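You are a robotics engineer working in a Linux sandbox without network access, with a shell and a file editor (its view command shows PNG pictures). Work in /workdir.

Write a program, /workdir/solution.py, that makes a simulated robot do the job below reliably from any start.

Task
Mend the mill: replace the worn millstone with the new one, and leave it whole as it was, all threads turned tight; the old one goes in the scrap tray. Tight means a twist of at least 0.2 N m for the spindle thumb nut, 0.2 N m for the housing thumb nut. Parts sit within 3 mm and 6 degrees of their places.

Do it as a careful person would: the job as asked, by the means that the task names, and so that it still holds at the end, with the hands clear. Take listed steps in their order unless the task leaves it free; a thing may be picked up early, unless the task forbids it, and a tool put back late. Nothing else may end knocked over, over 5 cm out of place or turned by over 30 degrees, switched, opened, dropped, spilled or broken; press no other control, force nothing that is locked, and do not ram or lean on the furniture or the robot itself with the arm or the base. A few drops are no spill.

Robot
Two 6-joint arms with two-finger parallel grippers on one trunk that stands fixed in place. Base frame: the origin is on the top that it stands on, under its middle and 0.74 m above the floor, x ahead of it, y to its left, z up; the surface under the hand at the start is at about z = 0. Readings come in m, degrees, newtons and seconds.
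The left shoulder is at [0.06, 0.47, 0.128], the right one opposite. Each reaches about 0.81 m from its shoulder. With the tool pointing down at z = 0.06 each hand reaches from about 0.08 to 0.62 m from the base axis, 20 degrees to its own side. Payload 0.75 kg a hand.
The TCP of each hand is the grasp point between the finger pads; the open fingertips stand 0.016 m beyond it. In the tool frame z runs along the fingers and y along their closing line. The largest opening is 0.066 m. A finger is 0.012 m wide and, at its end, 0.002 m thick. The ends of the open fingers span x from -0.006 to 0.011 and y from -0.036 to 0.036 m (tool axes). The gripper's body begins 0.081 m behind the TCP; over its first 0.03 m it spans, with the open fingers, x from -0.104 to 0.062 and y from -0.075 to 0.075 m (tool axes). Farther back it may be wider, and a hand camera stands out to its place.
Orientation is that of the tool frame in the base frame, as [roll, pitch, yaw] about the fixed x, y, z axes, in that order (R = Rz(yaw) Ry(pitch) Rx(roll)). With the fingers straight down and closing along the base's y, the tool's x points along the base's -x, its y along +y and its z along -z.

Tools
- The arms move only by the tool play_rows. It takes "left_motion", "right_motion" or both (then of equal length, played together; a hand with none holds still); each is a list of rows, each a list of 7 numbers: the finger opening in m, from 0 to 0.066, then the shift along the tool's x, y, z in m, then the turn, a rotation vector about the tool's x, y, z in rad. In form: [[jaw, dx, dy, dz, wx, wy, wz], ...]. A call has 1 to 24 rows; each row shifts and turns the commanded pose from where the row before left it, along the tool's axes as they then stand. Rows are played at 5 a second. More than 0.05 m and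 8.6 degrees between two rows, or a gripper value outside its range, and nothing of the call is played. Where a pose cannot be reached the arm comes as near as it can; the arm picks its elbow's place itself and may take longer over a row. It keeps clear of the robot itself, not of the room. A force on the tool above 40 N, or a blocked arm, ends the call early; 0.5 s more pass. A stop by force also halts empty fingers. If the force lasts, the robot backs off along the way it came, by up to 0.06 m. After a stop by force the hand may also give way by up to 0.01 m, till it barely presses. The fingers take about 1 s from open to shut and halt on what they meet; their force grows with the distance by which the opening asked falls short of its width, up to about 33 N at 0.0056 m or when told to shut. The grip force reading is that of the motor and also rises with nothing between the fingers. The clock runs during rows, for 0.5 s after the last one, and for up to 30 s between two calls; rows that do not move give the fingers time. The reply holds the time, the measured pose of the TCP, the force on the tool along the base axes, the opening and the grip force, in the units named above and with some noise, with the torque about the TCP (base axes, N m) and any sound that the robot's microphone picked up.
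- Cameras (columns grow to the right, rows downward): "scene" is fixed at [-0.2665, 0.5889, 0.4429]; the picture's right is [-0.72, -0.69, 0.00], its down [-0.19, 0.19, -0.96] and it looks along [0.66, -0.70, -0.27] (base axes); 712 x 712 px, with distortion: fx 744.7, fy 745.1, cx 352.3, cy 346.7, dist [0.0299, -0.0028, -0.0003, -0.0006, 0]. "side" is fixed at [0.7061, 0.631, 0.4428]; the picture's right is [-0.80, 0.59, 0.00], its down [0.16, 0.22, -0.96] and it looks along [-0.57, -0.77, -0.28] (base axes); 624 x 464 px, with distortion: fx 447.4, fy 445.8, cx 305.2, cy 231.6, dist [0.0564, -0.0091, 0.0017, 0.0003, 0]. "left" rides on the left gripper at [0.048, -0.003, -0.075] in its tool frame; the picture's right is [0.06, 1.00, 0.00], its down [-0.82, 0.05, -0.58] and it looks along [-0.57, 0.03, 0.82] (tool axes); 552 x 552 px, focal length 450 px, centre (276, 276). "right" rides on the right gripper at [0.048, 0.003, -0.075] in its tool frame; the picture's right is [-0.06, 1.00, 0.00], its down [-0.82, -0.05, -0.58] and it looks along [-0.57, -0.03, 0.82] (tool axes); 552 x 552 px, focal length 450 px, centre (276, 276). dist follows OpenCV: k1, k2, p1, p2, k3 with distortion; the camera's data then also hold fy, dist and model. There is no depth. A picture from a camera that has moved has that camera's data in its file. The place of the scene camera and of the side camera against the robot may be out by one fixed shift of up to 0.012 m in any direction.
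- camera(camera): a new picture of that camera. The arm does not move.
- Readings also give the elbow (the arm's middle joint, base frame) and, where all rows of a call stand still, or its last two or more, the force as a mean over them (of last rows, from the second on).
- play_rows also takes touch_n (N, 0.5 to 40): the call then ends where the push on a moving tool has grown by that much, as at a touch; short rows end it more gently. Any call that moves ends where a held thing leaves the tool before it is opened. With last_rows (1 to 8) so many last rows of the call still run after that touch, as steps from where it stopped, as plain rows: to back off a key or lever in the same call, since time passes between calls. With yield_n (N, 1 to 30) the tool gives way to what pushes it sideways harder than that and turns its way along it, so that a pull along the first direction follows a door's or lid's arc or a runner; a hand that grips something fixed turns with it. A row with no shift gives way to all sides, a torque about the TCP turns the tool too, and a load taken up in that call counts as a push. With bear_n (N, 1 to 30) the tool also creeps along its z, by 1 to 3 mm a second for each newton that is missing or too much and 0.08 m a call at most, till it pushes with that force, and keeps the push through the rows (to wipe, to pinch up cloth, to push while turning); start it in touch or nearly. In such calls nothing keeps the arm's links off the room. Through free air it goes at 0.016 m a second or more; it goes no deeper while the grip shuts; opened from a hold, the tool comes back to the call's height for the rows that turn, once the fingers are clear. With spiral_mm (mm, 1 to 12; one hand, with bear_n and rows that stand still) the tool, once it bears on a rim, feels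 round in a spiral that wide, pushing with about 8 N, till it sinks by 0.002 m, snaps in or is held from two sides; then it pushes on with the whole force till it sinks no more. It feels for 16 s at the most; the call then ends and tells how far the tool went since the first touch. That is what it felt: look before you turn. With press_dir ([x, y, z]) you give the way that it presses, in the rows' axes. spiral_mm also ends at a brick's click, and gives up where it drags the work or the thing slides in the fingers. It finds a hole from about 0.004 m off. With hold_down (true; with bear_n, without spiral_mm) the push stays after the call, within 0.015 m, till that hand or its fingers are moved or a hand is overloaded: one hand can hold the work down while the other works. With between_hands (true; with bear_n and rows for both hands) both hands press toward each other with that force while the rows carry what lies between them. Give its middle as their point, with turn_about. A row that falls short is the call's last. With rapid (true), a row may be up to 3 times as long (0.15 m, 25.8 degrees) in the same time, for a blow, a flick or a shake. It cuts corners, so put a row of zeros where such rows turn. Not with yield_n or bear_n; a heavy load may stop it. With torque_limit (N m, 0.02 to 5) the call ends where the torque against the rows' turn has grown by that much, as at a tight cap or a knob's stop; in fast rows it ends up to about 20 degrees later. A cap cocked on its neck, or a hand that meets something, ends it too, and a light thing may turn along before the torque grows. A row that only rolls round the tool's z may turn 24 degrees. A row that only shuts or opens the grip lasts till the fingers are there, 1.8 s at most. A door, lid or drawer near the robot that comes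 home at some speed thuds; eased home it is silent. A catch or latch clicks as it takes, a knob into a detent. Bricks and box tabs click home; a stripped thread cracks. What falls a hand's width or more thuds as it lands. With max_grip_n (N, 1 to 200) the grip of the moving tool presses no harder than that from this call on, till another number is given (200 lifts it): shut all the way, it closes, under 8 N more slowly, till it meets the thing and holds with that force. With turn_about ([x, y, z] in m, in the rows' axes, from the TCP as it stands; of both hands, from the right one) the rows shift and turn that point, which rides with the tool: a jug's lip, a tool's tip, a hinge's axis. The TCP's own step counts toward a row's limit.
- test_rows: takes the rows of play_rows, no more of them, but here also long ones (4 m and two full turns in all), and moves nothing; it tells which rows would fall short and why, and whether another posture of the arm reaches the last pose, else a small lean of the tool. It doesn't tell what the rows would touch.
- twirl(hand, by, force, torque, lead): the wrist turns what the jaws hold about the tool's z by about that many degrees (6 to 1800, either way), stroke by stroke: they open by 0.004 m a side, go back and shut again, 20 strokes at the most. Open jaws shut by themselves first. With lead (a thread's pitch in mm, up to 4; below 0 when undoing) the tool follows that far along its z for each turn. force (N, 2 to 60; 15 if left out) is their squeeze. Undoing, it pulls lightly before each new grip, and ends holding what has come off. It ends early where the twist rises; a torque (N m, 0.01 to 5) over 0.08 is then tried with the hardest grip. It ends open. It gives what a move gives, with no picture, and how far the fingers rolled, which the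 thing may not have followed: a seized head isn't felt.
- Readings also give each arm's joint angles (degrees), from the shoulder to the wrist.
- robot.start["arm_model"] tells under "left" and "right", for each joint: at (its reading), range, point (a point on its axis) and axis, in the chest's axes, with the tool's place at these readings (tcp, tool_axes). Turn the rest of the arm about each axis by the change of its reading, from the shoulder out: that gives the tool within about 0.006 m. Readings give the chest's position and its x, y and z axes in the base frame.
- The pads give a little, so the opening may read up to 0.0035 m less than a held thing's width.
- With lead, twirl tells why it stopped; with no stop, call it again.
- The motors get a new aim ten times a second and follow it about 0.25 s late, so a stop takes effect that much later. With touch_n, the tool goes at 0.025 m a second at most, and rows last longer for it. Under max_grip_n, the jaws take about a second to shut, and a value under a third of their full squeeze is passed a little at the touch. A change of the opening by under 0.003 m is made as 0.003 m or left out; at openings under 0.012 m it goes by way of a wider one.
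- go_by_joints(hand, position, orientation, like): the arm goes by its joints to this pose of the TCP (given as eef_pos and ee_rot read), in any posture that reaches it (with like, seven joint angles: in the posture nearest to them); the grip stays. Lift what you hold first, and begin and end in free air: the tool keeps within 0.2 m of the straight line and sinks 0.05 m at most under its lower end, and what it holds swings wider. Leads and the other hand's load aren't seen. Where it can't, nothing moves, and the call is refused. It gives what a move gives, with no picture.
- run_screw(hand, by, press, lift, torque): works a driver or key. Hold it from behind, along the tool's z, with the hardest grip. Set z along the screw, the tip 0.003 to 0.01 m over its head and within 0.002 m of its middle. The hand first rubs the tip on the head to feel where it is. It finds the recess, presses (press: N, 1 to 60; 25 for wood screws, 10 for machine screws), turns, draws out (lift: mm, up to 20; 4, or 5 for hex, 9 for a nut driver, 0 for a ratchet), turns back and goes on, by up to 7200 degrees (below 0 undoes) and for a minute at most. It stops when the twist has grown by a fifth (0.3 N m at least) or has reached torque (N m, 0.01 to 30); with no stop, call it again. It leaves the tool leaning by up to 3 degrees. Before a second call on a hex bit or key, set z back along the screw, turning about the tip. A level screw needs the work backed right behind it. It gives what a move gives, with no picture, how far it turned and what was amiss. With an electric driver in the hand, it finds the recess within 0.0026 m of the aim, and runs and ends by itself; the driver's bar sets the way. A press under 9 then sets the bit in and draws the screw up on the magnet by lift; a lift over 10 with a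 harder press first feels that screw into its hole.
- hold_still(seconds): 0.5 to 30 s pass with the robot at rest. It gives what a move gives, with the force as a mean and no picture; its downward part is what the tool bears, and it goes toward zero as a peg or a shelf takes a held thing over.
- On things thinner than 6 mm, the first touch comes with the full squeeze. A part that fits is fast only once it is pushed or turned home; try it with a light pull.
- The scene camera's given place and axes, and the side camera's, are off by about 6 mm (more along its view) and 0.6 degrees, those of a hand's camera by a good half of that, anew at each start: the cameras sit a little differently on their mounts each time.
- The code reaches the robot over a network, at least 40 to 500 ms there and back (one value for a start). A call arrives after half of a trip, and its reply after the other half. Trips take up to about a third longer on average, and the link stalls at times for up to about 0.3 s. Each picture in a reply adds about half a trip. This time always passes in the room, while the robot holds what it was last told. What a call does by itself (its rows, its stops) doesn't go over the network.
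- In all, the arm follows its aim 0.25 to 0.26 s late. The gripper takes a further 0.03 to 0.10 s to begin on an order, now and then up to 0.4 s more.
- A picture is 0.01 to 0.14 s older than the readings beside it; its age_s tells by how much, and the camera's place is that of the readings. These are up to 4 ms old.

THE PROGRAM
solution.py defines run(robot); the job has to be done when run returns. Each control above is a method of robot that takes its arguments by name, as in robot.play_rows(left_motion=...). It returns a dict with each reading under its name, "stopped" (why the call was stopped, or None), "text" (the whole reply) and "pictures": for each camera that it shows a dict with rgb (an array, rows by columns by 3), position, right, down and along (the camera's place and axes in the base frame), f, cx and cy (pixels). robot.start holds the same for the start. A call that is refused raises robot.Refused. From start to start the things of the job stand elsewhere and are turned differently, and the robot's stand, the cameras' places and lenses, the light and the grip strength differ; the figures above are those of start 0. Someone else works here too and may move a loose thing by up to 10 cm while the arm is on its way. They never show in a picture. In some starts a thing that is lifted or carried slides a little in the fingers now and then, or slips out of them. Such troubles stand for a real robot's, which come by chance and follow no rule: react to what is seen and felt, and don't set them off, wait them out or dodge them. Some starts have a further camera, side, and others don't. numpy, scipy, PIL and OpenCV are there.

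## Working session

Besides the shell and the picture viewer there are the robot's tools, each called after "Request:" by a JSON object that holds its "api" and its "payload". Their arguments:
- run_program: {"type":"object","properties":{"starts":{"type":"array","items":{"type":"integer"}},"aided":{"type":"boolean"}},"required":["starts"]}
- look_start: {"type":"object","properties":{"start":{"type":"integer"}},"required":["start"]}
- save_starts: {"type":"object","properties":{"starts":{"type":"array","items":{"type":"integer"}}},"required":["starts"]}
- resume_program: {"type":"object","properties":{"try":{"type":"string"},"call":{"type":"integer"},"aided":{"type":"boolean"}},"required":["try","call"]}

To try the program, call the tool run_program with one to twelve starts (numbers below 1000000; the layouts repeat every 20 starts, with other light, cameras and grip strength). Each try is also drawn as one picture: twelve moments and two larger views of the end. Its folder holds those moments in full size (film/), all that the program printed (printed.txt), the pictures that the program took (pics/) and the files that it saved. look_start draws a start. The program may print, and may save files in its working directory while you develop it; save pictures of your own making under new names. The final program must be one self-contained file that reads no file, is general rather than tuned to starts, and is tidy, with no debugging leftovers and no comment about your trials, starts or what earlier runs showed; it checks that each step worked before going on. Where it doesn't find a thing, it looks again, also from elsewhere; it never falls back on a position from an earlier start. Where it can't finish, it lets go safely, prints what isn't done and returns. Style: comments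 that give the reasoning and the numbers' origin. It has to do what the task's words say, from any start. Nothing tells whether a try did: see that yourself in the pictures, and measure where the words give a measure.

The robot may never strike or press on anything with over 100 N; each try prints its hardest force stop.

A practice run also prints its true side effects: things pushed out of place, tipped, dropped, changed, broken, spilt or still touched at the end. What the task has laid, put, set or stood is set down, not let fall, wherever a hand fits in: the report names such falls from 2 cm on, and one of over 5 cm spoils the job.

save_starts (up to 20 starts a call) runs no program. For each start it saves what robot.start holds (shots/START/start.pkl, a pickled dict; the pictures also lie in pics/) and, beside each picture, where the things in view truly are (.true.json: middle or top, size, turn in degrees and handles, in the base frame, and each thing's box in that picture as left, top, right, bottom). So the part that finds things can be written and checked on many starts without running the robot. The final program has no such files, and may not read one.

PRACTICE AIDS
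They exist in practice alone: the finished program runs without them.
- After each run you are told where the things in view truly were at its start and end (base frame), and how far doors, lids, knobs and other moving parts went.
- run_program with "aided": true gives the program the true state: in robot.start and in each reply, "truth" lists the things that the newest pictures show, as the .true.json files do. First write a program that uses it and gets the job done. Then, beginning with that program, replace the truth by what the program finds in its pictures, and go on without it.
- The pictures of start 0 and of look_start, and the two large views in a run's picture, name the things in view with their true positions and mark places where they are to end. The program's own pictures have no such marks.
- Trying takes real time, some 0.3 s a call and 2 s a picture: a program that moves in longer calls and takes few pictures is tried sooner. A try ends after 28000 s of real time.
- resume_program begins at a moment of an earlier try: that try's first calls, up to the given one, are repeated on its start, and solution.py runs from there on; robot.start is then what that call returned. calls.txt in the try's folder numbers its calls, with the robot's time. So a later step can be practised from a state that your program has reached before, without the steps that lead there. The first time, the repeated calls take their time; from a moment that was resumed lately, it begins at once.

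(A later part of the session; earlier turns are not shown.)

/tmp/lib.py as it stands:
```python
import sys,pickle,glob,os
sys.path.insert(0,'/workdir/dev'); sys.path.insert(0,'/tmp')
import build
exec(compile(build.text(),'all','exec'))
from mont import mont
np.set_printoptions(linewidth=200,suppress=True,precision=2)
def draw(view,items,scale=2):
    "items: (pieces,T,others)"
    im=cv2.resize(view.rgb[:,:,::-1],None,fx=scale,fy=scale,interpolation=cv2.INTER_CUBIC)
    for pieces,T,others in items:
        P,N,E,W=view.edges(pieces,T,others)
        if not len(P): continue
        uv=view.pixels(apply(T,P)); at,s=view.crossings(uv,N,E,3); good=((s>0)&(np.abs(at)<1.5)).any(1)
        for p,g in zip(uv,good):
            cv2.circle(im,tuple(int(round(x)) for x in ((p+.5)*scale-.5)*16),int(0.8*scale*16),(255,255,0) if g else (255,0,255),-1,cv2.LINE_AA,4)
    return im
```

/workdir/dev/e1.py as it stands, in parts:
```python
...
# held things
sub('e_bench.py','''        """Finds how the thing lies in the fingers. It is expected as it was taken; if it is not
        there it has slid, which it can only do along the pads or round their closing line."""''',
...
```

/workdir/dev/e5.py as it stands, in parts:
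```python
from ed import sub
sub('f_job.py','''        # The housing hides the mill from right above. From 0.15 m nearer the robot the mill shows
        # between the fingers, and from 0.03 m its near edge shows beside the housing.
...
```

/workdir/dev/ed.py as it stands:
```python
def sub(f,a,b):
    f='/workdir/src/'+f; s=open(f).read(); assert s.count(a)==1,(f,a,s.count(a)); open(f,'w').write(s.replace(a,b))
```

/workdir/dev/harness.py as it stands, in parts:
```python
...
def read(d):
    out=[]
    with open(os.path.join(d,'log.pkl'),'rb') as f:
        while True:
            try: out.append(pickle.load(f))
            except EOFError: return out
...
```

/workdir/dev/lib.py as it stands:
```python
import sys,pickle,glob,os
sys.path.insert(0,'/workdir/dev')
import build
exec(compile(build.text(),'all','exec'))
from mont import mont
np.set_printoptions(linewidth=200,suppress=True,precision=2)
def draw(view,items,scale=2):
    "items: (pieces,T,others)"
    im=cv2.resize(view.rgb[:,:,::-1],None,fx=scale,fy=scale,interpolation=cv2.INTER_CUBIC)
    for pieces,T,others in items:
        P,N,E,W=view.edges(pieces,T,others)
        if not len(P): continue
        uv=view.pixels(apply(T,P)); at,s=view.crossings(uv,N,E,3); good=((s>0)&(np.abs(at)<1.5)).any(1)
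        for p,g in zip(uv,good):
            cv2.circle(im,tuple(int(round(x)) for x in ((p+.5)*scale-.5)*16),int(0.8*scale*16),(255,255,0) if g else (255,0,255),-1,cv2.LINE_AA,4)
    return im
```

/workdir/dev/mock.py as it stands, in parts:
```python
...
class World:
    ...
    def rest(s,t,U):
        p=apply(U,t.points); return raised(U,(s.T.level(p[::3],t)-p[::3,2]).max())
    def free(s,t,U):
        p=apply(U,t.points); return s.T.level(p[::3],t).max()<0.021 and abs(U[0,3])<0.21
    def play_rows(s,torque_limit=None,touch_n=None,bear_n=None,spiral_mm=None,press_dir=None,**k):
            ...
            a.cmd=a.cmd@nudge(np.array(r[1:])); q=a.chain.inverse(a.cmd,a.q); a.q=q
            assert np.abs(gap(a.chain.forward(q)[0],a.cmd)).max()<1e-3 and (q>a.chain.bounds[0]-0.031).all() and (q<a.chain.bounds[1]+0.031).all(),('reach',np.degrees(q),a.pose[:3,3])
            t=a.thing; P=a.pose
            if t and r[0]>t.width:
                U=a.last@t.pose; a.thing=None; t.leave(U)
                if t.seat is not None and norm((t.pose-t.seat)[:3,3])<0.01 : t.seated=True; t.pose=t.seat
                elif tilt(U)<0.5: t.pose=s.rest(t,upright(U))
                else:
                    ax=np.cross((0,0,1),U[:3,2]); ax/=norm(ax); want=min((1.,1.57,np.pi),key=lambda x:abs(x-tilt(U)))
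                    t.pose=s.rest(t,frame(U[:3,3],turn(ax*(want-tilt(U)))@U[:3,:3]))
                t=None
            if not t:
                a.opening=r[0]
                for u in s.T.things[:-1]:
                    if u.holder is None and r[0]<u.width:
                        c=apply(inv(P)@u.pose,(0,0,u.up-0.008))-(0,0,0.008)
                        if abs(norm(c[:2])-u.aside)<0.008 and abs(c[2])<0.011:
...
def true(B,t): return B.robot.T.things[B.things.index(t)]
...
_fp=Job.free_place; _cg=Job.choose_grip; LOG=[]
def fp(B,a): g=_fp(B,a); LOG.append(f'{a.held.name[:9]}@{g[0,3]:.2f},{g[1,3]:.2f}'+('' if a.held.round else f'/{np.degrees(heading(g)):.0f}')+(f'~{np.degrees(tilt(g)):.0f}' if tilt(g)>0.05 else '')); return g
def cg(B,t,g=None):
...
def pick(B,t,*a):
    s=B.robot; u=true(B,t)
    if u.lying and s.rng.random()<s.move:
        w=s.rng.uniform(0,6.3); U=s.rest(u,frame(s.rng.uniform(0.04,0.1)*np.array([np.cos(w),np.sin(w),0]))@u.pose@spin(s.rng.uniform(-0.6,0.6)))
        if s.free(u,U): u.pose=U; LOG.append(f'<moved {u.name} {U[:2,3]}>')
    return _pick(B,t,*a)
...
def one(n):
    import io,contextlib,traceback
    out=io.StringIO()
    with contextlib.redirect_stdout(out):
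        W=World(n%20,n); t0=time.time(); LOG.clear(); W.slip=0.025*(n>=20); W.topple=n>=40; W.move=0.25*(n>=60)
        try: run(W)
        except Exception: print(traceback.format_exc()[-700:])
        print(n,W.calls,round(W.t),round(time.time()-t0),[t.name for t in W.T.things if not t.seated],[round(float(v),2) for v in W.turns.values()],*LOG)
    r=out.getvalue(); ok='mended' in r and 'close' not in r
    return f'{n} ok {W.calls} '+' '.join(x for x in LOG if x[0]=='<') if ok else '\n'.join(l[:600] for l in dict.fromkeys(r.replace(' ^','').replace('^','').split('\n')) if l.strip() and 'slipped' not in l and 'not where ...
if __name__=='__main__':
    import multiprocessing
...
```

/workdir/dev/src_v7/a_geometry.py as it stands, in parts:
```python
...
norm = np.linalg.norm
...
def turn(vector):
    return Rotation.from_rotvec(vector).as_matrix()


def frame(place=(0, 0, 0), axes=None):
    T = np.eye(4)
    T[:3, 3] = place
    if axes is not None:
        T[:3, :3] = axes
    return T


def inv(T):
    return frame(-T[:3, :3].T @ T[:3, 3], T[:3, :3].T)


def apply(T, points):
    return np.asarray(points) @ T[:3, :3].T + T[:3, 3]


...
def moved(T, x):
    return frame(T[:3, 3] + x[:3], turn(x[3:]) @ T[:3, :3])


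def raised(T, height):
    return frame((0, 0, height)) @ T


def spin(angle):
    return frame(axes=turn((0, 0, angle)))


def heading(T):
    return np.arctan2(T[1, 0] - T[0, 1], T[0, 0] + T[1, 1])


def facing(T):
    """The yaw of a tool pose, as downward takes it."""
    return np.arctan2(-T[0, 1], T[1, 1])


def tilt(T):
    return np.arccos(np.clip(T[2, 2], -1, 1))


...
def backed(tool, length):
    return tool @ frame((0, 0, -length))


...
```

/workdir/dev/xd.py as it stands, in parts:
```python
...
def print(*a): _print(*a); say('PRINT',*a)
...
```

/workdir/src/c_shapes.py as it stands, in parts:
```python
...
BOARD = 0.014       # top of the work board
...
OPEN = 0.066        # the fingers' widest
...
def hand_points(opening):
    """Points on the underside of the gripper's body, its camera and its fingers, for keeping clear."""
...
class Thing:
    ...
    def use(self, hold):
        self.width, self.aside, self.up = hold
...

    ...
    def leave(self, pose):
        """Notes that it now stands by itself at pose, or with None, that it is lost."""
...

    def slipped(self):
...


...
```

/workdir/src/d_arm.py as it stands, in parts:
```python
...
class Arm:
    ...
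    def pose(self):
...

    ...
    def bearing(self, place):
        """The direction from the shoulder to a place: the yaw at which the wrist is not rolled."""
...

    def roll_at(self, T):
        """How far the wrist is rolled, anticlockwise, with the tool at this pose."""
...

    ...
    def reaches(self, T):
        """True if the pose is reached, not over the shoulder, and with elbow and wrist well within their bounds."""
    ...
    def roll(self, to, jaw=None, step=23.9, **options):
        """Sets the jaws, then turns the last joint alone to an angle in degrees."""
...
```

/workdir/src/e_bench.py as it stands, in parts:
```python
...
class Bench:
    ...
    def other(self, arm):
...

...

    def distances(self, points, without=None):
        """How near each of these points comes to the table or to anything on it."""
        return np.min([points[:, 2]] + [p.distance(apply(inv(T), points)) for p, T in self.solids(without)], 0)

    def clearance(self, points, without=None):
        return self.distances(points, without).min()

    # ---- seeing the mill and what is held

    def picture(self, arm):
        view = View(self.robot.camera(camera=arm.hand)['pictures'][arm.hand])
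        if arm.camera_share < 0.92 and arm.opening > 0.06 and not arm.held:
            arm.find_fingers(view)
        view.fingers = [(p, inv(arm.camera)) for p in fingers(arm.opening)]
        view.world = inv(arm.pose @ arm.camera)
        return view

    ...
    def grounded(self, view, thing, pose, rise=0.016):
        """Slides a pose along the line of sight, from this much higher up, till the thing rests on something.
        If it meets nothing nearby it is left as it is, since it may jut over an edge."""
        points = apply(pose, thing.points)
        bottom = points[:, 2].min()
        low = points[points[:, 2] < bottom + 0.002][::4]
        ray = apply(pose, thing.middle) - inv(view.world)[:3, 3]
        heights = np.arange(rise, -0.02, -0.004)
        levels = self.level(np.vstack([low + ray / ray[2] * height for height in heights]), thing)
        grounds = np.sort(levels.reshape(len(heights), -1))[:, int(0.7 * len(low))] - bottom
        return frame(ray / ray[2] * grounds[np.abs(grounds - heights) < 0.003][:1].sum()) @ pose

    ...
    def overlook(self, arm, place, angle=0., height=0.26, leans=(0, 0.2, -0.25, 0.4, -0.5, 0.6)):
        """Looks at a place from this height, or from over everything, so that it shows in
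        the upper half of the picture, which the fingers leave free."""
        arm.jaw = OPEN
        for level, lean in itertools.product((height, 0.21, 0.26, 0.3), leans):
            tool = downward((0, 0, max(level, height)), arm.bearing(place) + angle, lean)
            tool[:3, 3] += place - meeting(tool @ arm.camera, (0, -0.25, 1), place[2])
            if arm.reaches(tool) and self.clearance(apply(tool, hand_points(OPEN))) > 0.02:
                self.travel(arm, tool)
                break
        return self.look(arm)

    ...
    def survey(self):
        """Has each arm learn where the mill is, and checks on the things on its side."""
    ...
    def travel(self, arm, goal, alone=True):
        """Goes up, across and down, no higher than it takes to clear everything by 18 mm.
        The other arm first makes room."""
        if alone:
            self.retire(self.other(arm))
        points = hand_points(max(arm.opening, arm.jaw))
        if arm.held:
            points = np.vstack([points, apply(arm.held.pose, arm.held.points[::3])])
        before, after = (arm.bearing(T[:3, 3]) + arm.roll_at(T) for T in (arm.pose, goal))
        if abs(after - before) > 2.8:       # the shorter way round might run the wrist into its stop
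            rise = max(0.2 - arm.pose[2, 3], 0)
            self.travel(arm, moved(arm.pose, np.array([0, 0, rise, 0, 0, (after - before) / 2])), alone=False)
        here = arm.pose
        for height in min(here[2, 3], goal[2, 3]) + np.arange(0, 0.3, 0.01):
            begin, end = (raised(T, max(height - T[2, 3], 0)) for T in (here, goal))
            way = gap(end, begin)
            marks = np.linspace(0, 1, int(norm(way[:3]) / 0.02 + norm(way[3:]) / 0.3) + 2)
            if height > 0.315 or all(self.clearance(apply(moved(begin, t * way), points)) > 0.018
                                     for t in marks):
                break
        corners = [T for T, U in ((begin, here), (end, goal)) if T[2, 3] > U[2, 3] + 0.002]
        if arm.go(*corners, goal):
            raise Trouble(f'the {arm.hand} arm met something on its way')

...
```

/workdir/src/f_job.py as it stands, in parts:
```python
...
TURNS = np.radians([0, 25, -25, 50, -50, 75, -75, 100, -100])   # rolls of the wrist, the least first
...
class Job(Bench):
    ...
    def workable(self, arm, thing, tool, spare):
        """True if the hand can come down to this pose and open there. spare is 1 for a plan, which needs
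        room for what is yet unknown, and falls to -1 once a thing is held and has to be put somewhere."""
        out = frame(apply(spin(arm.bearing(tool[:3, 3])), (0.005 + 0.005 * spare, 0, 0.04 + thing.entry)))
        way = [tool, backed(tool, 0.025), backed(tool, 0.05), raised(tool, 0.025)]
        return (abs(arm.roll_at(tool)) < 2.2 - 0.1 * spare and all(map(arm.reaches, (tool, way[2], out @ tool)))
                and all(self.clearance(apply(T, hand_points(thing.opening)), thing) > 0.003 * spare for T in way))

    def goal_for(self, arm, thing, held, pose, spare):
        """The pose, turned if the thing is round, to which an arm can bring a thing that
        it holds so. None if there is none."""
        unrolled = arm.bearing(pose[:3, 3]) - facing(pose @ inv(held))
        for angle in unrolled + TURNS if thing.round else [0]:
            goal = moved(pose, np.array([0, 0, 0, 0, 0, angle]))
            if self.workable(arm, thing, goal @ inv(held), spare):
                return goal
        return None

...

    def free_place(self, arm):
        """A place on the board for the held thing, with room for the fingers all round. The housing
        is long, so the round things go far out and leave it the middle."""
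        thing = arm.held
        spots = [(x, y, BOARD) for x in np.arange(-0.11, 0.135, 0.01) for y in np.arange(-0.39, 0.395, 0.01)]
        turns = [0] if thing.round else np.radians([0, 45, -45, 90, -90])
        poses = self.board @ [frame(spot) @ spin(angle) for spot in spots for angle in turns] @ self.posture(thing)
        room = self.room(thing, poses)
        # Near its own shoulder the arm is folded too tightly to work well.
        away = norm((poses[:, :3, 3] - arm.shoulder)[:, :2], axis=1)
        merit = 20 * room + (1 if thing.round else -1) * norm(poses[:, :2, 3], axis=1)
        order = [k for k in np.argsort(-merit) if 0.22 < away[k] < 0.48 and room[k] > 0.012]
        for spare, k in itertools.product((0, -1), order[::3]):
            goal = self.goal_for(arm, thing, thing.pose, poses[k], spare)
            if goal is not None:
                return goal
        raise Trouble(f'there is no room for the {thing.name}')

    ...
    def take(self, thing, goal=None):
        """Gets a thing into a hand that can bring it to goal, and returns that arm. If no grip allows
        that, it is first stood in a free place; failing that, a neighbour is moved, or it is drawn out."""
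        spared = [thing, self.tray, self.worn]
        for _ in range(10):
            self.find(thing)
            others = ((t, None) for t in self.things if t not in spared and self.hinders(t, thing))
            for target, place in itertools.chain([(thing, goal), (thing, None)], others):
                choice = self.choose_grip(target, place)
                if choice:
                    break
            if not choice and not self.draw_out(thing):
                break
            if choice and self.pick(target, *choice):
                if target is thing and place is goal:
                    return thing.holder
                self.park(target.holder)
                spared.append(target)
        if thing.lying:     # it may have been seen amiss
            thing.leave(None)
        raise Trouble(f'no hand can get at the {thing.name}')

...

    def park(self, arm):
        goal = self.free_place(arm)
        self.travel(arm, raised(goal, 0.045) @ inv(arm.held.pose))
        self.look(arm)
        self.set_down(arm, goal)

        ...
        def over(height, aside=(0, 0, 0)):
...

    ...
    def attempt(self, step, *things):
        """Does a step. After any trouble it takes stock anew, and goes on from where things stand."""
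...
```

```bash
cd /workdir/dev && python3 - <<'E'
from ed import sub
# D
sub('e_bench.py','''        points = apply(pose, thing.points)
        gaps = self.distances(points, thing)
''','''        points = apply(pose, np.vstack([thing.points * (k, k, 1) for k in (1, 0.7, 0.4)]))
        gaps = self.distances(points, thing)
''')
# C
sub('e_bench.py','''    # ---- seeing the mill and what is held
''','''    def crowds(self, tool, place):
        """True if the hand, at work on a place, would come too near the leaflet. That stands like a tent
        behind the board, 0.265 m high and sloping back by 20 degrees, and beyond any thing that lies there."""
        x, y, z = apply(inv(self.board) @ tool, hand_points(OPEN)).T
        foot = max(apply(inv(self.board), place)[0] + 0.025, 0.18)
        return ((x > foot + 0.36 * z) & (np.abs(y) < 0.32) & (z < 0.275)).any()

    # ---- seeing the mill and what is held
''')
sub('e_bench.py','''            if arm.reaches(tool) and self.clearance(apply(tool, hand_points(OPEN))) > 0.02:
''','''            if (arm.reaches(tool) and not self.crowds(tool, place)
                    and self.clearance(apply(tool, hand_points(OPEN))) > 0.02):
''')
sub('f_job.py','''        return (abs(arm.roll_at(tool)) < 2.2 - 0.1 * spare and all(map(arm.reaches, (tool, way[2], out @ tool)))
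''','''        return (abs(arm.roll_at(tool)) < 2.2 - 0.1 * spare and all(map(arm.reaches, (tool, way[2], out @ tool)))
                and not any(self.crowds(backed(tool, length), tool[:3, 3]) for length in (0, 0.12))
''')
# B
sub('f_job.py','''        """The pose, turned if the thing is round, to which an arm can bring a thing that
        it holds so. None if there is none."""
        unrolled = arm.bearing(pose[:3, 3]) - facing(pose @ inv(held))
        for angle in unrolled + TURNS if thing.round else [0]:
''','''        """The pose, turned if the thing is round, to which an arm can bring a thing that it holds so, or None.
        A thing that is still tipped is best laid across the arm, where the wrist can lean far either way."""
        unrolled = arm.bearing(pose[:3, 3]) - facing(pose @ inv(held))
        for angle in unrolled + (TURNS if tilt(pose) < 0.1 else np.roll(TURNS, 4)) if thing.round else [0]:
''')
# A
sub('f_job.py','''    def free_place(self, arm):
        """A place on the board for the held thing, with room for the fingers all round. The housing
        is long, so the round things go far out and leave it the middle."""
''','''    def free_place(self, arm, bound_for):
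        """A place on the board for the held thing, with room for the fingers all round. The housing is long,
        so the round things go far out and leave it the middle, unless the other arm is to take them over."""
''')
sub('f_job.py','''        order = [k for''','''        if bound_for is not None and norm(bound_for[:3, 3] - arm.shoulder) > 0.62 and tilt(poses[0]) < 0.1:
            merit = 5 * room - norm(poses[:, :3, 3] - self.other(arm).shoulder, axis=1)
        order = [k for''')
sub('f_job.py',"self.park(target.holder)","self.park(target.holder, goal if target is thing else None)")
sub('f_job.py','''    def park(self, arm):
        goal = self.free_place(arm)
''','''    def park(self, arm, bound_for=None):
        goal = self.free_place(arm, bound_for)
''')
E
cat > mock2.py <<'E'
"planning test: one part lies anywhere in any posture, the mill being apart; it must reach its goal. usage: mock2.py name n0 n1"
from mock import *
import mock,io,contextlib,traceback
def one(arg):
    name,n=arg; out=io.StringIO(); LOG.clear(); W=World(n%20,n); rng=W.rng; ok=False
    with contextlib.redirect_stdout(out):
      try:
        B=Job(W); B.survey(); t=[t for t in B.things if t.name.startswith(name)][0]; u=true(B,t)
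        order=[B.funnel,*B.nuts,B.housing,B.spindle_nut,B.worn,B.new]
        spots=[(0.1,0.38),(-0.03,0.39),(0.13,-0.39),(0.07,0.19),(-0.05,0.32),(0.07,-0.23)]
        for o,p in zip(order[:order.index(t)],spots):
            P=frame((*p,BOARD+0.004*(o is B.worn)))@spin(0 if o.round else 1.57); o.leave(P); true(B,o).leave(P.copy())
            if o.rest: W.turns[o.name]=0
        if t.rest: W.turns[t.name]=0
        u.leave(None)
        while True:
            x=t.seat[:2,3]+rng.normal(0,(0.1,0.17)); tl=rng.choice([0,1.57,1.57,np.pi] if t.rest else [0,1.,np.pi] if t is B.funnel else [0,1.57] if t.round else [0])
            U=W.rest(u,frame((*x,0))@spin(rng.uniform(-3,3))@frame(axes=turn((tl,0,0))))
            if W.free(u,U) and apply(U,t.points)[:,0].max()<0.22 and abs(x[1])<0.42: break
        u.leave(U); t.taken=np.eye(4); t.slipped(); c0=W.calls; B.survey()
        ok=B.attempt(B.scrap if t is B.worn else B.put_on,t)
      except Exception: print(traceback.format_exc()[-300:])
    parks=sum('@' in l for l in LOG); r=out.getvalue()
    return (ok and 'close' not in r,parks,f'{n} {np.round(x,2)} t{tl:.1f} parks {parks} '+' | '.join(dict.fromkeys(r.strip().split('\n')))[:200]+' '+' '.join(LOG)[:260])
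if __name__=='__main__':
    import multiprocessing
    with multiprocessing.Pool(2) as P:
        for name in sys.argv[1].split(','):
            R=P.map(one,[(name,n) for n in range(int(sys.argv[2]),int(sys.argv[3]))],1)
            print('==',name,sum(r[0] for r in R),'of',len(R),'parks',[r[1] for r in R])
            for r in R:
                if not r[0] or r[1]>3: print('  ',r[2].replace(name,''),flush=True)
E
python3 - <<'E'
s=open('/workdir/dev/mock.py').read()
s=s.replace("want=min((1.,1.57,np.pi),key=lambda x:abs(x-tilt(U)))","want=min((1.,np.pi) if t.name=='funnel' else (1.57,np.pi) if t.rest else (0.6,1.57),key=lambda x:abs(x-tilt(U))); want*=want!=0.6")
open('/workdir/dev/mock.py','w').write(s)
E
export OMP_NUM_THREADS=1; time timeout 570 python3 mock2.py "worn,right,funnel" 0 24
```

```text
== worn 6 of 24 parks [0, 0, 0, 0, 0, 0, 0, 0, 0, 0, 0, 0, 0, 0, 0, 0, 0, 0, 0, 0, 0, 0, 0, 0]
   0 [ 0.09 -0.12] t1.6 parks 0 Trouble: no hand can get at the  stone. [ stone none True] [ stone none False] [ stone none True] [ stone none False] [ stone none True] [ stone none False] [ stone none True] [ stone none False] [ stone none True] [ stone none False] [ stone none True] [w
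   1 [0.09 0.08] t0.0 parks 0 ile "/workdir/dev/mock2.py", line 21, in one |     ok=B.attempt(B.scrap if t is B. else B.put_on,t) |   File "all", line 1617, in attempt |   File "all", line 1577, in scrap |   File "all", line 1 [ stone none True] [ stone l -100 9]
   2 [0.18 0.19] t1.6 parks 0 return _pick(B,t,*a) |   File "all", line 1331, in pick |   File "all", line 705, in grip |   File "all", line 667, in play |   File "/workdir/dev/mock.py", line 51, in play_rows |     assert dz<0.012 [ stone none True] [ stone none False] [ stone l 18 30] [housing l -25 0]
   3 [-0.02 -0.15] t0.0 parks 0 Trouble: the scrap tray is not where it was. | (most recent call last): |   File "/workdir/dev/mock2.py", line 21, in one |     ok=B.attempt(B.scrap if t is B. else B.put_on,t) |   File "all", lin [ stone r 0 9]
   4 [-0.16 -0.  ] t1.6 parks 0 ile "/workdir/dev/mock2.py", line 21, in one |     ok=B.attempt(B.scrap if t is B. else B.put_on,t) |   File "all", line 1617, in attempt |   File "all", line 1577, in scrap |   File "all", line 1 [ stone none True] [ stone r 116 22]
   6 [0.11 0.3 ] t1.6 parks 0 ile "/workdir/dev/mock2.py", line 21, in one |     ok=B.attempt(B.scrap if t is B. else B.put_on,t) |   File "all", line 1617, in attempt |   File "all", line 1577, in scrap |   File "all", line 1 [ stone none True] [ stone l -117 34]
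   7 [-0.05 -0.17] t1.6 parks 0 ile "/workdir/dev/mock2.py", line 21, in one |     ok=B.attempt(B.scrap if t is B. else B.put_on,t) |   File "all", line 1617, in attempt |   File "all", line 1577, in scrap |   File "all", line 1 [ stone none True] [ stone r 48 0]
   9 [ 0.11 -0.08] t1.6 parks 0 Trouble: no hand can get at the  stone. [ stone none True] [ stone none False] [ stone none True] [ stone none False] [ stone none True] [ stone none False] [ stone none True] [ stone none False] [ stone none True] [ stone none False] [ stone none True] [w
   10 [-0.11 -0.12] t1.6 parks 0 ile "/workdir/dev/mock2.py", line 21, in one |     ok=B.attempt(B.scrap if t is B. else B.put_on,t) |   File "all", line 1617, in attempt |   File "all", line 1577, in scrap |   File "all", line 1 [ stone none True] [ stone r 84 45]
   11 [0.   0.23] t1.6 parks 0 ile "/workdir/dev/mock2.py", line 21, in one |     ok=B.attempt(B.scrap if t is B. else B.put_on,t) |   File "all", line 1617, in attempt |   File "all", line 1577, in scrap |   File "all", line 1 [ stone none True] [ stone l -38 45]
   12 [-0.    0.18] t0.0 parks 0 ile "/workdir/dev/mock2.py", line 21, in one |     ok=B.attempt(B.scrap if t is B. else B.put_on,t) |   File "all", line 1617, in attempt |   File "all", line 1577, in scrap |   File "all", line 1 [ stone none True]
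   13 [0.13 0.07] t1.6 parks 0 Trouble: no hand can get at the  stone. [ stone none True] [ stone none False] [ stone none False] [ stone none True] [ stone none False] [ stone none False] [ stone none True] [ stone none False] [ stone none False] [ stone none True] [ stone none False] 
   14 [-0.09  0.06] t1.6 parks 0 ile "/workdir/dev/mock2.py", line 21, in one |     ok=B.attempt(B.scrap if t is B. else B.put_on,t) |   File "all", line 1617, in attempt |   File "all", line 1577, in scrap |   File "all", line 1 [ stone none True] [ stone l 55 15]
   17 [0.11 0.06] t0.0 parks 0 ile "/workdir/dev/mock2.py", line 21, in one |     ok=B.attempt(B.scrap if t is B. else B.put_on,t) |   File "all", line 1617, in attempt |   File "all", line 1577, in scrap |   File "all", line 1 [ stone none True] [ stone l -100 0]
   18 [-0.04 -0.19] t1.6 parks 0 ile "/workdir/dev/mock2.py", line 21, in one |     ok=B.attempt(B.scrap if t is B. else B.put_on,t) |   File "all", line 1617, in attempt |   File "all", line 1577, in scrap |   File "all", line 1 [ stone none True] [ stone l 17 34]
   20 [-0.04  0.2 ] t1.6 parks 0 ile "/workdir/dev/mock2.py", line 21, in one |     ok=B.attempt(B.scrap if t is B. else B.put_on,t) |   File "all", line 1617, in attempt |   File "all", line 1577, in scrap |   File "all", line 1 [ stone none True] [ stone l -40 0]
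   21 [0.04 0.26] t0.0 parks 0 ile "/workdir/dev/mock2.py", line 21, in one |     ok=B.attempt(B.scrap if t is B. else B.put_on,t) |   File "all", line 1617, in attempt |   File "all", line 1577, in scrap |   File "all", line 1 [ stone none True]
   22 [-0.14 -0.2 ] t1.6 parks 0 ile "/workdir/dev/mock2.py", line 21, in one |     ok=B.attempt(B.scrap if t is B. else B.put_on,t) |   File "all", line 1617, in attempt |   File "all", line 1577, in scrap |   File "all", line 1 [ stone none True] [ stone r 79 45]
== right 6 of 24 parks [0, 0, 0, 0, 0, 0, 0, 0, 0, 0, 0, 0, 0, 0, 0, 0, 0, 0, 0, 0, 0, 0, 0, 0]
   1 [ 0.09 -0.  ] t0.0 parks 0 Trouble: no hand can get at the  housing nut. [ housing nut none True] [ housing nut none False] [ housing nut none True] [ housing nut none False] [ housing nut none True] [ housing nut none False] [ housing nut none True] [ housing nut none False] [ housing n
   2 [ 0.02 -0.16] t1.6 parks 0 le "/workdir/dev/mock2.py", line 21, in one |     ok=B.attempt(B.scrap if t is B.worn else B.put_on,t) |   File "all", line 1617, in attempt |   File "all", line 1590, in put_on |   File "all", line 1 [ housing nut none True] [ housing nut r 85 15]
   3 [-0.05 -0.11] t3.1 parks 0 le "/workdir/dev/mock2.py", line 21, in one |     ok=B.attempt(B.scrap if t is B.worn else B.put_on,t) |   File "all", line 1617, in attempt |   File "all", line 1590, in put_on |   File "all", line 1 [ housing nut none True] [ housing nut r 26 45]
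   4 [-0.07 -0.11] t3.1 parks 0 le "/workdir/dev/mock2.py", line 21, in one |     ok=B.attempt(B.scrap if t is B.worn else B.put_on,t) |   File "all", line 1617, in attempt |   File "all", line 1590, in put_on |   File "all", line 1 [ housing nut none True] [ housing nut r -59 45]
   5 [-0.08 -0.3 ] t1.6 parks 0 le "/workdir/dev/mock2.py", line 21, in one |     ok=B.attempt(B.scrap if t is B.worn else B.put_on,t) |   File "all", line 1617, in attempt |   File "all", line 1590, in put_on |   File "all", line 1 [ housing nut none True] [ housing nut r -21 0]
   6 [0.11 0.23] t3.1 parks 0 le "/workdir/dev/mock2.py", line 21, in one |     ok=B.attempt(B.scrap if t is B.worn else B.put_on,t) |   File "all", line 1617, in attempt |   File "all", line 1590, in put_on |   File "all", line 1 [ housing nut none True] [ housing nut l 73 30]
   7 [-0.05 -0.24] t3.1 parks 0 le "/workdir/dev/mock2.py", line 21, in one |     ok=B.attempt(B.scrap if t is B.worn else B.put_on,t) |   File "all", line 1617, in attempt |   File "all", line 1590, in put_on |   File "all", line 1 [ housing nut none True] [ housing nut r 58 45]
   10 [-0.11 -0.2 ] t3.1 parks 0 le "/workdir/dev/mock2.py", line 21, in one |     ok=B.attempt(B.scrap if t is B.worn else B.put_on,t) |   File "all", line 1617, in attempt |   File "all", line 1590, in put_on |   File "all", line 1 [ housing nut none True] [ housing nut r 91 45]
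   11 [0.   0.16] t1.6 parks 0 le "/workdir/dev/mock2.py", line 21, in one |     ok=B.attempt(B.scrap if t is B.worn else B.put_on,t) |   File "all", line 1617, in attempt |   File "all", line 1590, in put_on |   File "all", line 1 [ housing nut none True] [ housing nut l -28 45]
   13 [ 0.13 -0.01] t3.1 parks 0 le "/workdir/dev/mock2.py", line 21, in one |     ok=B.attempt(B.scrap if t is B.worn else B.put_on,t) |   File "all", line 1617, in attempt |   File "all", line 1590, in put_on |   File "all", line 1 [ housing nut none True] [ housing nut none False] [ housing nut none True] [ housing nut r 35 30]
   15 [-0.14 -0.24] t1.6 parks 0 le "/workdir/dev/mock2.py", line 21, in one |     ok=B.attempt(B.scrap if t is B.worn else B.put_on,t) |   File "all", line 1617, in attempt |   File "all", line 1590, in put_on |   File "all", line 1 [ housing nut none True] [ housing nut r 88 45]
   17 [ 0.11 -0.02] t1.6 parks 0 Trouble: no hand can get at the  housing nut. [ housing nut none True] [ housing nut none False] [ housing nut none True] [ housing nut none False] [ housing nut none True] [ housing nut none False] [ housing nut none True] [ housing nut none False] [ housing n
   18 [-0.04 -0.27] t3.1 parks 0 le "/workdir/dev/mock2.py", line 21, in one |     ok=B.attempt(B.scrap if t is B.worn else B.put_on,t) |   File "all", line 1617, in attempt |   File "all", line 1590, in put_on |   File "all", line 1 [ housing nut none True] [ housing nut r -105 45]
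   19 [ 0.07 -0.32] t1.6 parks 0 le "/workdir/dev/mock2.py", line 21, in one |     ok=B.attempt(B.scrap if t is B.worn else B.put_on,t) |   File "all", line 1617, in attempt |   File "all", line 1590, in put_on |   File "all", line 1 [ housing nut none True] [ housing nut none False] [ housing nut none True] [ housing nut r -23 30]
   20 [-0.04  0.13] t3.1 parks 0 le "/workdir/dev/mock2.py", line 21, in one |     ok=B.attempt(B.scrap if t is B.worn else B.put_on,t) |   File "all", line 1617, in attempt |   File "all", line 1590, in put_on |   File "all", line 1 [ housing nut none True] [ housing nut l -31 45]
   21 [0.04 0.18] t1.6 parks 0 le "/workdir/dev/mock2.py", line 21, in one |     ok=B.attempt(B.scrap if t is B.worn else B.put_on,t) |   File "all", line 1617, in attempt |   File "all", line 1590, in put_on |   File "all", line 1 [ housing nut none True] [ housing nut l -14 47]
   22 [-0.14 -0.28] t3.1 parks 0 le "/workdir/dev/mock2.py", line 21, in one |     ok=B.attempt(B.scrap if t is B.worn else B.put_on,t) |   File "all", line 1617, in attempt |   File "all", line 1590, in put_on |   File "all", line 1 [ housing nut none True] [ housing nut r 89 45]
   23 [-0.05 -0.13] t1.6 parks 0 le "/workdir/dev/mock2.py", line 21, in one |     ok=B.attempt(B.scrap if t is B.worn else B.put_on,t) |   File "all", line 1617, in attempt |   File "all", line 1590, in put_on |   File "all", line 1 [ housing nut none True] [ housing nut r 18 15]
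== funnel 6 of 24 parks [0, 0, 0, 0, 0, 0, 0, 0, 0, 0, 0, 0, 0, 0, 0, 0, 0, 0, 0, 0, 0, 0, 0, 0]
   0 [ 0.09 -0.12] t1.0 parks 0 close -2.1 right [ 0.14 -0.14  0.12] None |    close -7.0 right [ 0.14 -0.14  0.11] None | le "/workdir/dev/mock2.py", line 21, in one |     ok=B.attempt(B.scrap if t is B.worn else B.put_on,t) |   Fi [ none True] [ r -42 24]
   2 [0.08 0.35] t3.1 parks 0 close -3.3 left [0.08 0.34 0.08] None | Trouble: the fingers did not get hold of the . [ none True] [ l -63 45] [ none True] [ l -63 45] [ none True] [ l -63 45] [ none True] [ l -63 45] [ none True] [ l -63 45] [ none True] [ l -63 45] [ none True] [ l -63 45] [
   3 [-0.11 -0.07] t3.1 parks 0 close -3.3 right [-0.11 -0.06  0.08] None | Trouble: the fingers did not get hold of the . [ none True] [ r 73 45] [ none True] [ r 73 45] [ none True] [ r 73 45] [ none True] [ r 73 45] [ none True] [ r 73 45] [ none True] [ r 73 45] [ none True] [ r 73 45] [ 
   4 [-0.16 -0.  ] t3.1 parks 0 close -3.3 right [-0.17 -0.    0.08] None | Trouble: the fingers did not get hold of the . [ none True] [ r 116 45] [ none True] [ r 116 45] [ none True] [ r 116 45] [ none True] [ r 116 45] [ none True] [ r 116 45] [ none True] [ r 116 45] [ none True] [ r 116 45] [
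   5 [-0.08 -0.23] t1.0 parks 0 le "/workdir/dev/mock2.py", line 21, in one |     ok=B.attempt(B.scrap if t is B.worn else B.put_on,t) |   File "all", line 1617, in attempt |   File "all", line 1590, in put_on |   File "all", line 1 [ none True] [ r -34 12]
   6 [0.11 0.3 ] t3.1 parks 0 close -3.3 left [0.1  0.3  0.08] None | Trouble: the fingers did not get hold of the . [ none True] [ l -117 45] [ none True] [ l -117 45] [ none True] [ l -117 45] [ none True] [ l -117 45] [ none True] [ l -117 45] [ none True] [ l -117 45] [ none True] [ l -11
   7 [-0.05 -0.17] t3.1 parks 0 close -3.3 right [-0.04 -0.17  0.08] None | Trouble: the fingers did not get hold of the . [ none True] [ r -94 45] [ none True] [ r -94 45] [ none True] [ r -94 45] [ none True] [ r -94 45] [ none True] [ r -94 45] [ none True] [ r -94 45] [ none True] [ r -94 45] [
   9 [ 0.11 -0.08] t1.0 parks 0 : |   File "/workdir/dev/mock2.py", line 20, in one |     u.leave(U); t.taken=np.eye(4); t.slipped(); c0=W.calls; B.survey() |                                                             ~~~~~~~~^^ |  
   10 [-0.11 -0.12] t3.1 parks 0 close -3.3 right [-0.12 -0.12  0.08] None | Trouble: the fingers did not get hold of the . [ none True] [ r 84 45] [ none True] [ r 84 45] [ none True] [ r 84 45] [ none True] [ r 84 45] [ none True] [ r 84 45] [ none True] [ r 84 45] [ none True] [ r 84 45] [ 
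   11 [0.   0.23] t1.0 parks 0 le "/workdir/dev/mock2.py", line 21, in one |     ok=B.attempt(B.scrap if t is B.worn else B.put_on,t) |   File "all", line 1617, in attempt |   File "all", line 1590, in put_on |   File "all", line 1 [ none True] [ l -38 27]
   13 [0.13 0.07] t3.1 parks 0 close -4.8 left [0.13 0.07 0.08] None | Trouble: the fingers did not get hold of the . [ none True] [ l -44 45] [ none True] [ l -44 45] [ none True] [ l -44 45] [ none True] [ l -44 45] [ none True] [ l -44 45] [ none True] [ l -44 45] [ none True] [ l -44 45] [
   14 [0.05 0.17] t3.1 parks 0 close -4.8 left [0.05 0.17 0.08] None | Trouble: the fingers did not get hold of the . [ none True] [ l 32 45] [ none True] [ l 32 45] [ none True] [ l 32 45] [ none True] [ l 32 45] [ none True] [ l 32 45] [ none True] [ l 32 45] [ none True] [ l 32 45] [ 
   15 [-0.14 -0.16] t1.0 parks 0 le "/workdir/dev/mock2.py", line 21, in one |     ok=B.attempt(B.scrap if t is B.worn else B.put_on,t) |   File "all", line 1617, in attempt |   File "all", line 1590, in put_on |   File "all", line 1 [ none True] [ r 81 49]
   17 [-0.19  0.  ] t1.0 parks 0 le "/workdir/dev/mock2.py", line 21, in one |     ok=B.attempt(B.scrap if t is B.worn else B.put_on,t) |   File "all", line 1617, in attempt |   File "all", line 1590, in put_on |   File "all", line 1 [ none True] [ l 29 23]
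   18 [-0.04 -0.19] t3.1 parks 0 close -3.3 right [-0.04 -0.2   0.08] None | Trouble: the fingers did not get hold of the . [ none True] [ r -112 45] [ none True] [ r -112 45] [ none True] [ r -112 45] [ none True] [ r -112 45] [ none True] [ r -112 45] [ none True] [ r -112 45] [ none True] [ r -11
   20 [-0.04  0.2 ] t3.1 parks 0 close -3.3 left [-0.04  0.2   0.08] None | Trouble: the fingers did not get hold of the . [ none True] [ l -112 45] [ none True] [ l -112 45] [ none True] [ l -112 45] [ none True] [ l -112 45] [ none True] [ l -112 45] [ none True] [ l -112 45] [ none True] [ l -11
   21 [0.04 0.26] t1.0 parks 0 le "/workdir/dev/mock2.py", line 21, in one |     ok=B.attempt(B.scrap if t is B.worn else B.put_on,t) |   File "all", line 1617, in attempt |   File "all", line 1590, in put_on |   File "all", line 1 [ none True] [ l -24 27]
   22 [-0.14 -0.2 ] t3.1 parks 0 close -3.3 right [-0.14 -0.2   0.08] None | Trouble: the fingers did not get hold of the . [ none True] [ r 79 45] [ none True] [ r 79 45] [ none True] [ r 79 45] [ none True] [ r 79 45] [ none True] [ r 79 45] [ none True] [ r 79 45] [ none True] [ r 79 45] [ 
real	7m41.381s
user	12m9.704s
sys	0m6.925s
```

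```bash
cd /workdir/dev && python3 - <<'E'
s=open('/workdir/dev/mock.py').read()
s=s.replace("def fp(B,a): g=_fp(B,a);","def fp(B,a,b): g=_fp(B,a,b);").replace("s=B.robot; u=true(B,t)\n","s=B.robot; u=true(B,t); u.use((t.width,t.aside,t.up))\n")
open('/workdir/dev/mock.py','w').write(s)
s=open('/workdir/dev/mock2.py').read()
s=s.replace("print(traceback.format_exc()[-300:])","print(traceback.format_exc().strip().split('\\n')[-1][:90])")
s=s.replace("[:200]+' '+' '.join(LOG)[:260])","[:90]+' '+' '.join(l.replace(t.name,'').replace(t.name[:9],'') for l in LOG if 'none' not in l)[:130])")
s=s.replace("if W.free(u,U) and","if W.free(u,U) and W.T.clearance(apply(U,t.points)*(1,1,0)+(0,0,0.025),u)>0.002 and")
open('/workdir/dev/mock2.py','w').write(s)
E
export OMP_NUM_THREADS=1; time timeout 575 python3 mock2.py "worn,right,funnel" 0 22
```

```text
== worn 17 of 22 parks [0, 1, 0, 1, 1, 0, 2, 1, 0, 0, 1, 1, 1, 0, 2, 0, 0, 1, 2, 0, 2, 1]
   0 [ 0.09 -0.12] t1.6 parks 0 Trouble: no hand can get at the  stone. 
   2 [0.18 0.19] t1.6 parks 0 AssertionError: ('rammed', 'housing', array([0.07, 0.19, 0.01])) [ l 18 30] [housing l -25 0]
   9 [ 0.11 -0.08] t1.6 parks 0 Trouble: no hand can get at the  stone. 
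   10 [-0.11 -0.12] t1.6 parks 1 close -2.5 right [ 0.04 -0.39  0.03] None [ r 84 45] @0.04,-0.39
   13 [0.13 0.07] t1.6 parks 0 Trouble: no hand can get at the  stone. 
== right 18 of 22 parks [0, 0, 80, 0, 2, 2, 2, 2, 0, 0, 80, 1, 0, 2, 0, 1, 0, 0, 2, 1, 2, 1]
   1 [ 0.09 -0.  ] t0.0 parks 0 Trouble: no hand can get at the  housing nut. 
   2 [ 0.02 -0.16] t1.6 parks 80 Trouble: no hand can get at the  housing nut. [ r 85 15] @0.13,-0.39~55 [ r 75 0] @0.13,-0.39~40 [ r 75 0] @0.13,-0.39~40 [ r 75 0] @0.13,-0.39~40 [ r 75 0] @0.13,-0.39~40 [ r 
   10 [-0.11 -0.2 ] t3.1 parks 80 Trouble: no hand can get at the  housing nut. [ r 91 45] @0.13,-0.39~85 [ r 75 0] @0.13,-0.39~40 [ r 75 0] @0.13,-0.39~40 [ r 75 0] @0.13,-0.39~40 [ r 75 0] @0.13,-0.39~40 [ r 
   17 [ 0.11 -0.02] t1.6 parks 0 Trouble: no hand can get at the  housing nut. 
== funnel 17 of 22 parks [1, 0, 2, 0, 2, 1, 2, 2, 0, 0, 1, 1, 0, 2, 2, 1, 0, 1, 2, 0, 2, 1]
   0 [ 0.09 -0.12] t1.0 parks 1 close -2.1 right [ 0.14 -0.14  0.12] None |    close -7.0 right [ 0.14 -0.14  0.11] None | [ r -42 24] @-0.07,-0.35~25 [ r 0 26]
   9 [ 0.11 -0.08] t1.0 parks 0 lib.Trouble: the  cannot be found 
   10 [-0.11 -0.12] t3.1 parks 1 AssertionError: ('rammed', '', array([ 0.1 , -0.35,  0.07])) [ r 84 45] @0.10,-0.35~85
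   13 [0.13 0.07] t3.1 parks 2 close -2.6 left [0.13 0.33 0.07] None | Trouble: the  did not stay where it was put. [ l -44 45] @0.13,0.34~94 [ l -105 49] @0.10,0.38 [ l 0 17]
   14 [0.05 0.17] t3.1 parks 2 close -2.6 left [0.1  0.34 0.07] None | Trouble: the  did not stay where it was put. [ l 32 45] @0.10,0.35~94 [ l -105 49] @0.10,0.38
real	7m44.913s
user	13m1.054s
sys	0m4.633s
```

```bash
cd /workdir/dev && python3 - <<'E'
from ed import sub
sub('f_job.py','''        A thing that is still tipped is best laid across the arm, where the wrist can lean far either way."""
        unrolled = arm.bearing(pose[:3, 3]) - facing(pose @ inv(held))
        for angle in unrolled + (TURNS if tilt(pose) < 0.1 else np.roll(TURNS, 4)) if thing.round else [0]:
            goal = moved(pose, np.array([0, 0, 0, 0, 0, angle]))
            if self.workable(arm, thing, goal @ inv(held), spare):
                return goal
''','''        A thing that is still tipped has to be taken up again, by a hand that leans the opposite way."""
        unrolled = arm.bearing(pose[:3, 3]) - facing(pose @ inv(held))
        for angle in unrolled + TURNS if thing.round else [0]:
            tools = [swung(pose, angle) @ inv(held)]
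            if tilt(pose) > 0.1 and spare >= 0:
                tools.append(raised(swung(tools[0], np.pi) @ spin(np.pi), 0.02))
            if all(self.workable(arm, thing, tool, spare) for tool in tools):
                return swung(pose, angle)
''')
sub('a_geometry.py','''def heading(T):''','''def swung(T, angle):
    """A pose turned where it stands, about the vertical."""
    return moved(T, np.array([0, 0, 0, 0, 0, angle]))


def heading(T):''')
sub('e_bench.py','''            rise = max(0.2 - arm.pose[2, 3], 0)
            self.travel(arm, moved(arm.pose, np.array([0, 0, rise, 0, 0, (after - before) / 2])), alone=False)
''','''            rise = max(0.2 - arm.pose[2, 3], 0)
            self.travel(arm, raised(swung(arm.pose, (after - before) / 2), rise), alone=False)
''')
E
export OMP_NUM_THREADS=1; time timeout 575 python3 mock2.py "right,spindle" 0 30
```

```text
== right 26 of 30 parks [0, 0, 2, 0, 2, 2, 2, 2, 0, 0, 2, 1, 0, 2, 0, 1, 0, 0, 2, 1, 2, 1, 2, 2, 2, 1, 0, 3, 1, 2]
   1 [ 0.09 -0.  ] t0.0 parks 0 Trouble: no hand can get at the  housing nut. 
   17 [ 0.11 -0.02] t1.6 parks 0 Trouble: no hand can get at the  housing nut. 
   27 [0.13 0.06] t3.1 parks 3 close -2.0 left [-0.11  0.05  0.03] None [ l -41 30] @0.01,0.30~109 [ l -25 30] @0.02,0.29~19 @-0.11,0.05 [ r -25 9]
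   28 [-0.12 -0.05] t3.1 parks 1 AssertionError: ('reach', array([ 85.96,  59.02,   8.47, -30.65, 118.59, -42.47]), array([ [ l -113 45] @-0.01,0.22~85
== spindle 26 of 30 parks [0, 0, 0, 0, 2, 1, 2, 2, 0, 0, 2, 1, 0, 2, 1, 1, 0, 2, 2, 2, 2, 1, 2, 0, 2, 0, 0, 3, 2, 0]
   0 [ 0.09 -0.12] t1.6 parks 0 Trouble: no hand can get at the  nut. 
   2 [0.18 0.19] t3.1 parks 0 Trouble: no hand can get at the  nut. 
   14 [-0.04  0.21] t1.6 parks 1 close -2.2 left [-0.06  0.28  0.06] None [ l 41 22] @-0.05,0.32~25
   28 [-0.12  0.02] t3.1 parks 2 close -4.1 left [-0.08  0.22  0.06] None [ l -117 45] @-0.10,0.20~85 [ l -75 45] @0.01,0.32 [ l 0 17]
real	7m31.108s
user	13m17.699s
sys	0m6.555s
```

```bash
cd /workdir/dev && export OMP_NUM_THREADS=1; diff mock.py mock_v.py | cut -c1-150 | head; sed -e "s/return f'{n} ok {W.calls} '+' '.join(x for x in LOG if x\[0\]=='<')/return f'{n} ok {W.calls} '+' '.join(LOG)/" mock.py > mock_v.py; timeout 500 python3 mock_v.py 0 1 2 3 4 5 6 7 8 9 10 11 12 13 14 15 16 17 18 19 2>&1 | sed 's/ hous[a-z]*\( nut\)\?//g' | cut -c1-230; awk 'length>120{print FILENAME": "FNR": "length}' ../src/*.py
```

```text
33c33
<                     ax=np.cross((0,0,1),U[:3,2]); ax/=norm(ax); want=min((1.,np.pi) if t.name=='funnel' else (1.57,np.pi) if t.rest else (0.6,1.57),
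---
>                     ax=np.cross((0,0,1),U[:3,2]); ax/=norm(ax); want=min((1.,1.57,np.pi),key=lambda x:abs(x-tilt(U)))
80c80
< def fp(B,a,b): g=_fp(B,a,b); LOG.append(f'{a.held.name[:9]}@{g[0,3]:.2f},{g[1,3]:.2f}'+('' if a.held.round else f'/{np.degrees(heading(g)):.0f}')+(f
---
> def fp(B,a): g=_fp(B,a); LOG.append(f'{a.held.name[:9]}@{g[0,3]:.2f},{g[1,3]:.2f}'+('' if a.held.round else f'/{np.degrees(heading(g)):.0f}')+(f'~{n
90c90
<     s=B.robot; u=true(B,t); u.use((t.width,t.aside,t.up))
0 ok 411 funnel@0.10,0.38 left@-0.03,0.39 right hou@0.13,-0.39@0.01,0.19/-90 spindle n@-0.05,0.32 [worn stone r 0 17]
1 ok 411 funnel@0.10,0.38 left@-0.03,0.39 right hou@0.13,-0.39@0.04,0.19/-90 spindle n@-0.05,0.32 [worn stone r 0 17]
2 ok 408 [funnel r -50 0] funnel@-0.04,-0.38 left@0.13,0.39 right hou@0.13,-0.39@-0.09,-0.21/0 spindle n@0.07,-0.35 [new stone l 0 17] [right r 25 0]
3 ok 408 [funnel r -50 0] funnel@-0.04,-0.38 left@0.13,0.39 right hou@0.13,-0.39@-0.09,-0.21/0 spindle n@0.07,-0.35 [new stone l 0 17] [right r 25 0]
4 ok 409 [funnel r -50 0] funnel@-0.04,-0.38 left@0.13,0.39 right hou@0.13,-0.39@-0.09,-0.21/0 spindle n@0.07,-0.35 [new stone l 0 17] [right r 25 0]
5 ok 409 [funnel r -50 0] funnel@-0.04,-0.38 left@0.13,0.39 right hou@0.13,-0.39@-0.09,-0.21/0 spindle n@0.07,-0.35 [new stone l 0 17] [right r 25 0]
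6 ok 414 funnel@0.10,0.38 left@-0.03,0.39 right hou@0.13,-0.39@0.05,0.19/90 spindle n@-0.05,0.32 [worn stone r 0 17] [housing l -25 0]
7 ok 408 [funnel r -50 0] funnel@-0.04,-0.38 left@0.13,0.39 right hou@0.13,-0.39@-0.09,-0.21/0 spindle n@0.07,-0.35 [new stone l 0 17] [right r 25 0]
8 ok 408 [funnel r -50 0] funnel@-0.04,-0.38 left@0.13,0.39 right hou@0.13,-0.39@-0.09,-0.21/0 spindle n@0.07,-0.35 [new stone l 0 17] [right r 25 0]
9 ok 410 funnel@0.10,0.38 left@-0.03,0.39 right hou@0.13,-0.39@0.05,0.19/45 spindle n@-0.05,0.32 [worn stone r 0 17] [new stone l -50 0]
10 ok 408 [funnel r -50 0] funnel@-0.04,-0.38 left@0.13,0.39 right hou@0.13,-0.39@-0.09,-0.21/0 spindle n@0.07,-0.35 [new stone l 0 17] [right r 25 0]
11 ok 410 funnel@0.10,0.38 left@-0.03,0.39 right hou@0.13,-0.39@0.05,0.19/45 spindle n@-0.05,0.32 [worn stone r 0 17]
12 ok 411 funnel@0.10,0.38 left@-0.03,0.39 right hou@0.13,-0.39@0.05,0.19/-90 spindle n@-0.05,0.32 [worn stone r 0 17]
13 ok 454 [funnel r -50 0] funnel@-0.04,-0.38 left@0.13,0.39 right hou@0.13,-0.39@-0.09,-0.21/0 spindle n@0.07,-0.35 [new stone l 0 17] [right r 25 0]
14 ok 410 funnel@0.10,0.38 left@-0.03,0.39 right hou@0.13,-0.39@0.08,0.18/45 spindle n@-0.05,0.32 [worn stone r 0 17]
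15 ok 409 [funnel r -50 0] funnel@-0.04,-0.38 left@0.13,0.39 right hou@0.13,-0.39@-0.09,-0.21/0 spindle n@0.07,-0.35 [new stone l 0 17] [right r 25 0]
16 ok 409 [funnel r -50 0] funnel@-0.04,-0.38 left@0.13,0.39 right hou@0.13,-0.39@-0.09,-0.21/0 spindle n@0.07,-0.35 [new stone l 0 17] [right r 25 0]
17 ok 410 funnel@0.10,0.38 left@-0.03,0.39 right hou@0.13,-0.39@0.05,0.19/45 spindle n@-0.05,0.32 [worn stone r 0 17]
18 ok 410 funnel@0.10,0.38 left@-0.03,0.39 right hou@0.13,-0.39@0.05,0.19/45 spindle n@-0.05,0.32 [worn stone r 0 17]
19 ok 410 funnel@0.10,0.38 left@-0.03,0.39 right hou@0.13,-0.39@0.05,0.19/45 spindle n@-0.05,0.32 [worn stone r 0 17]
```

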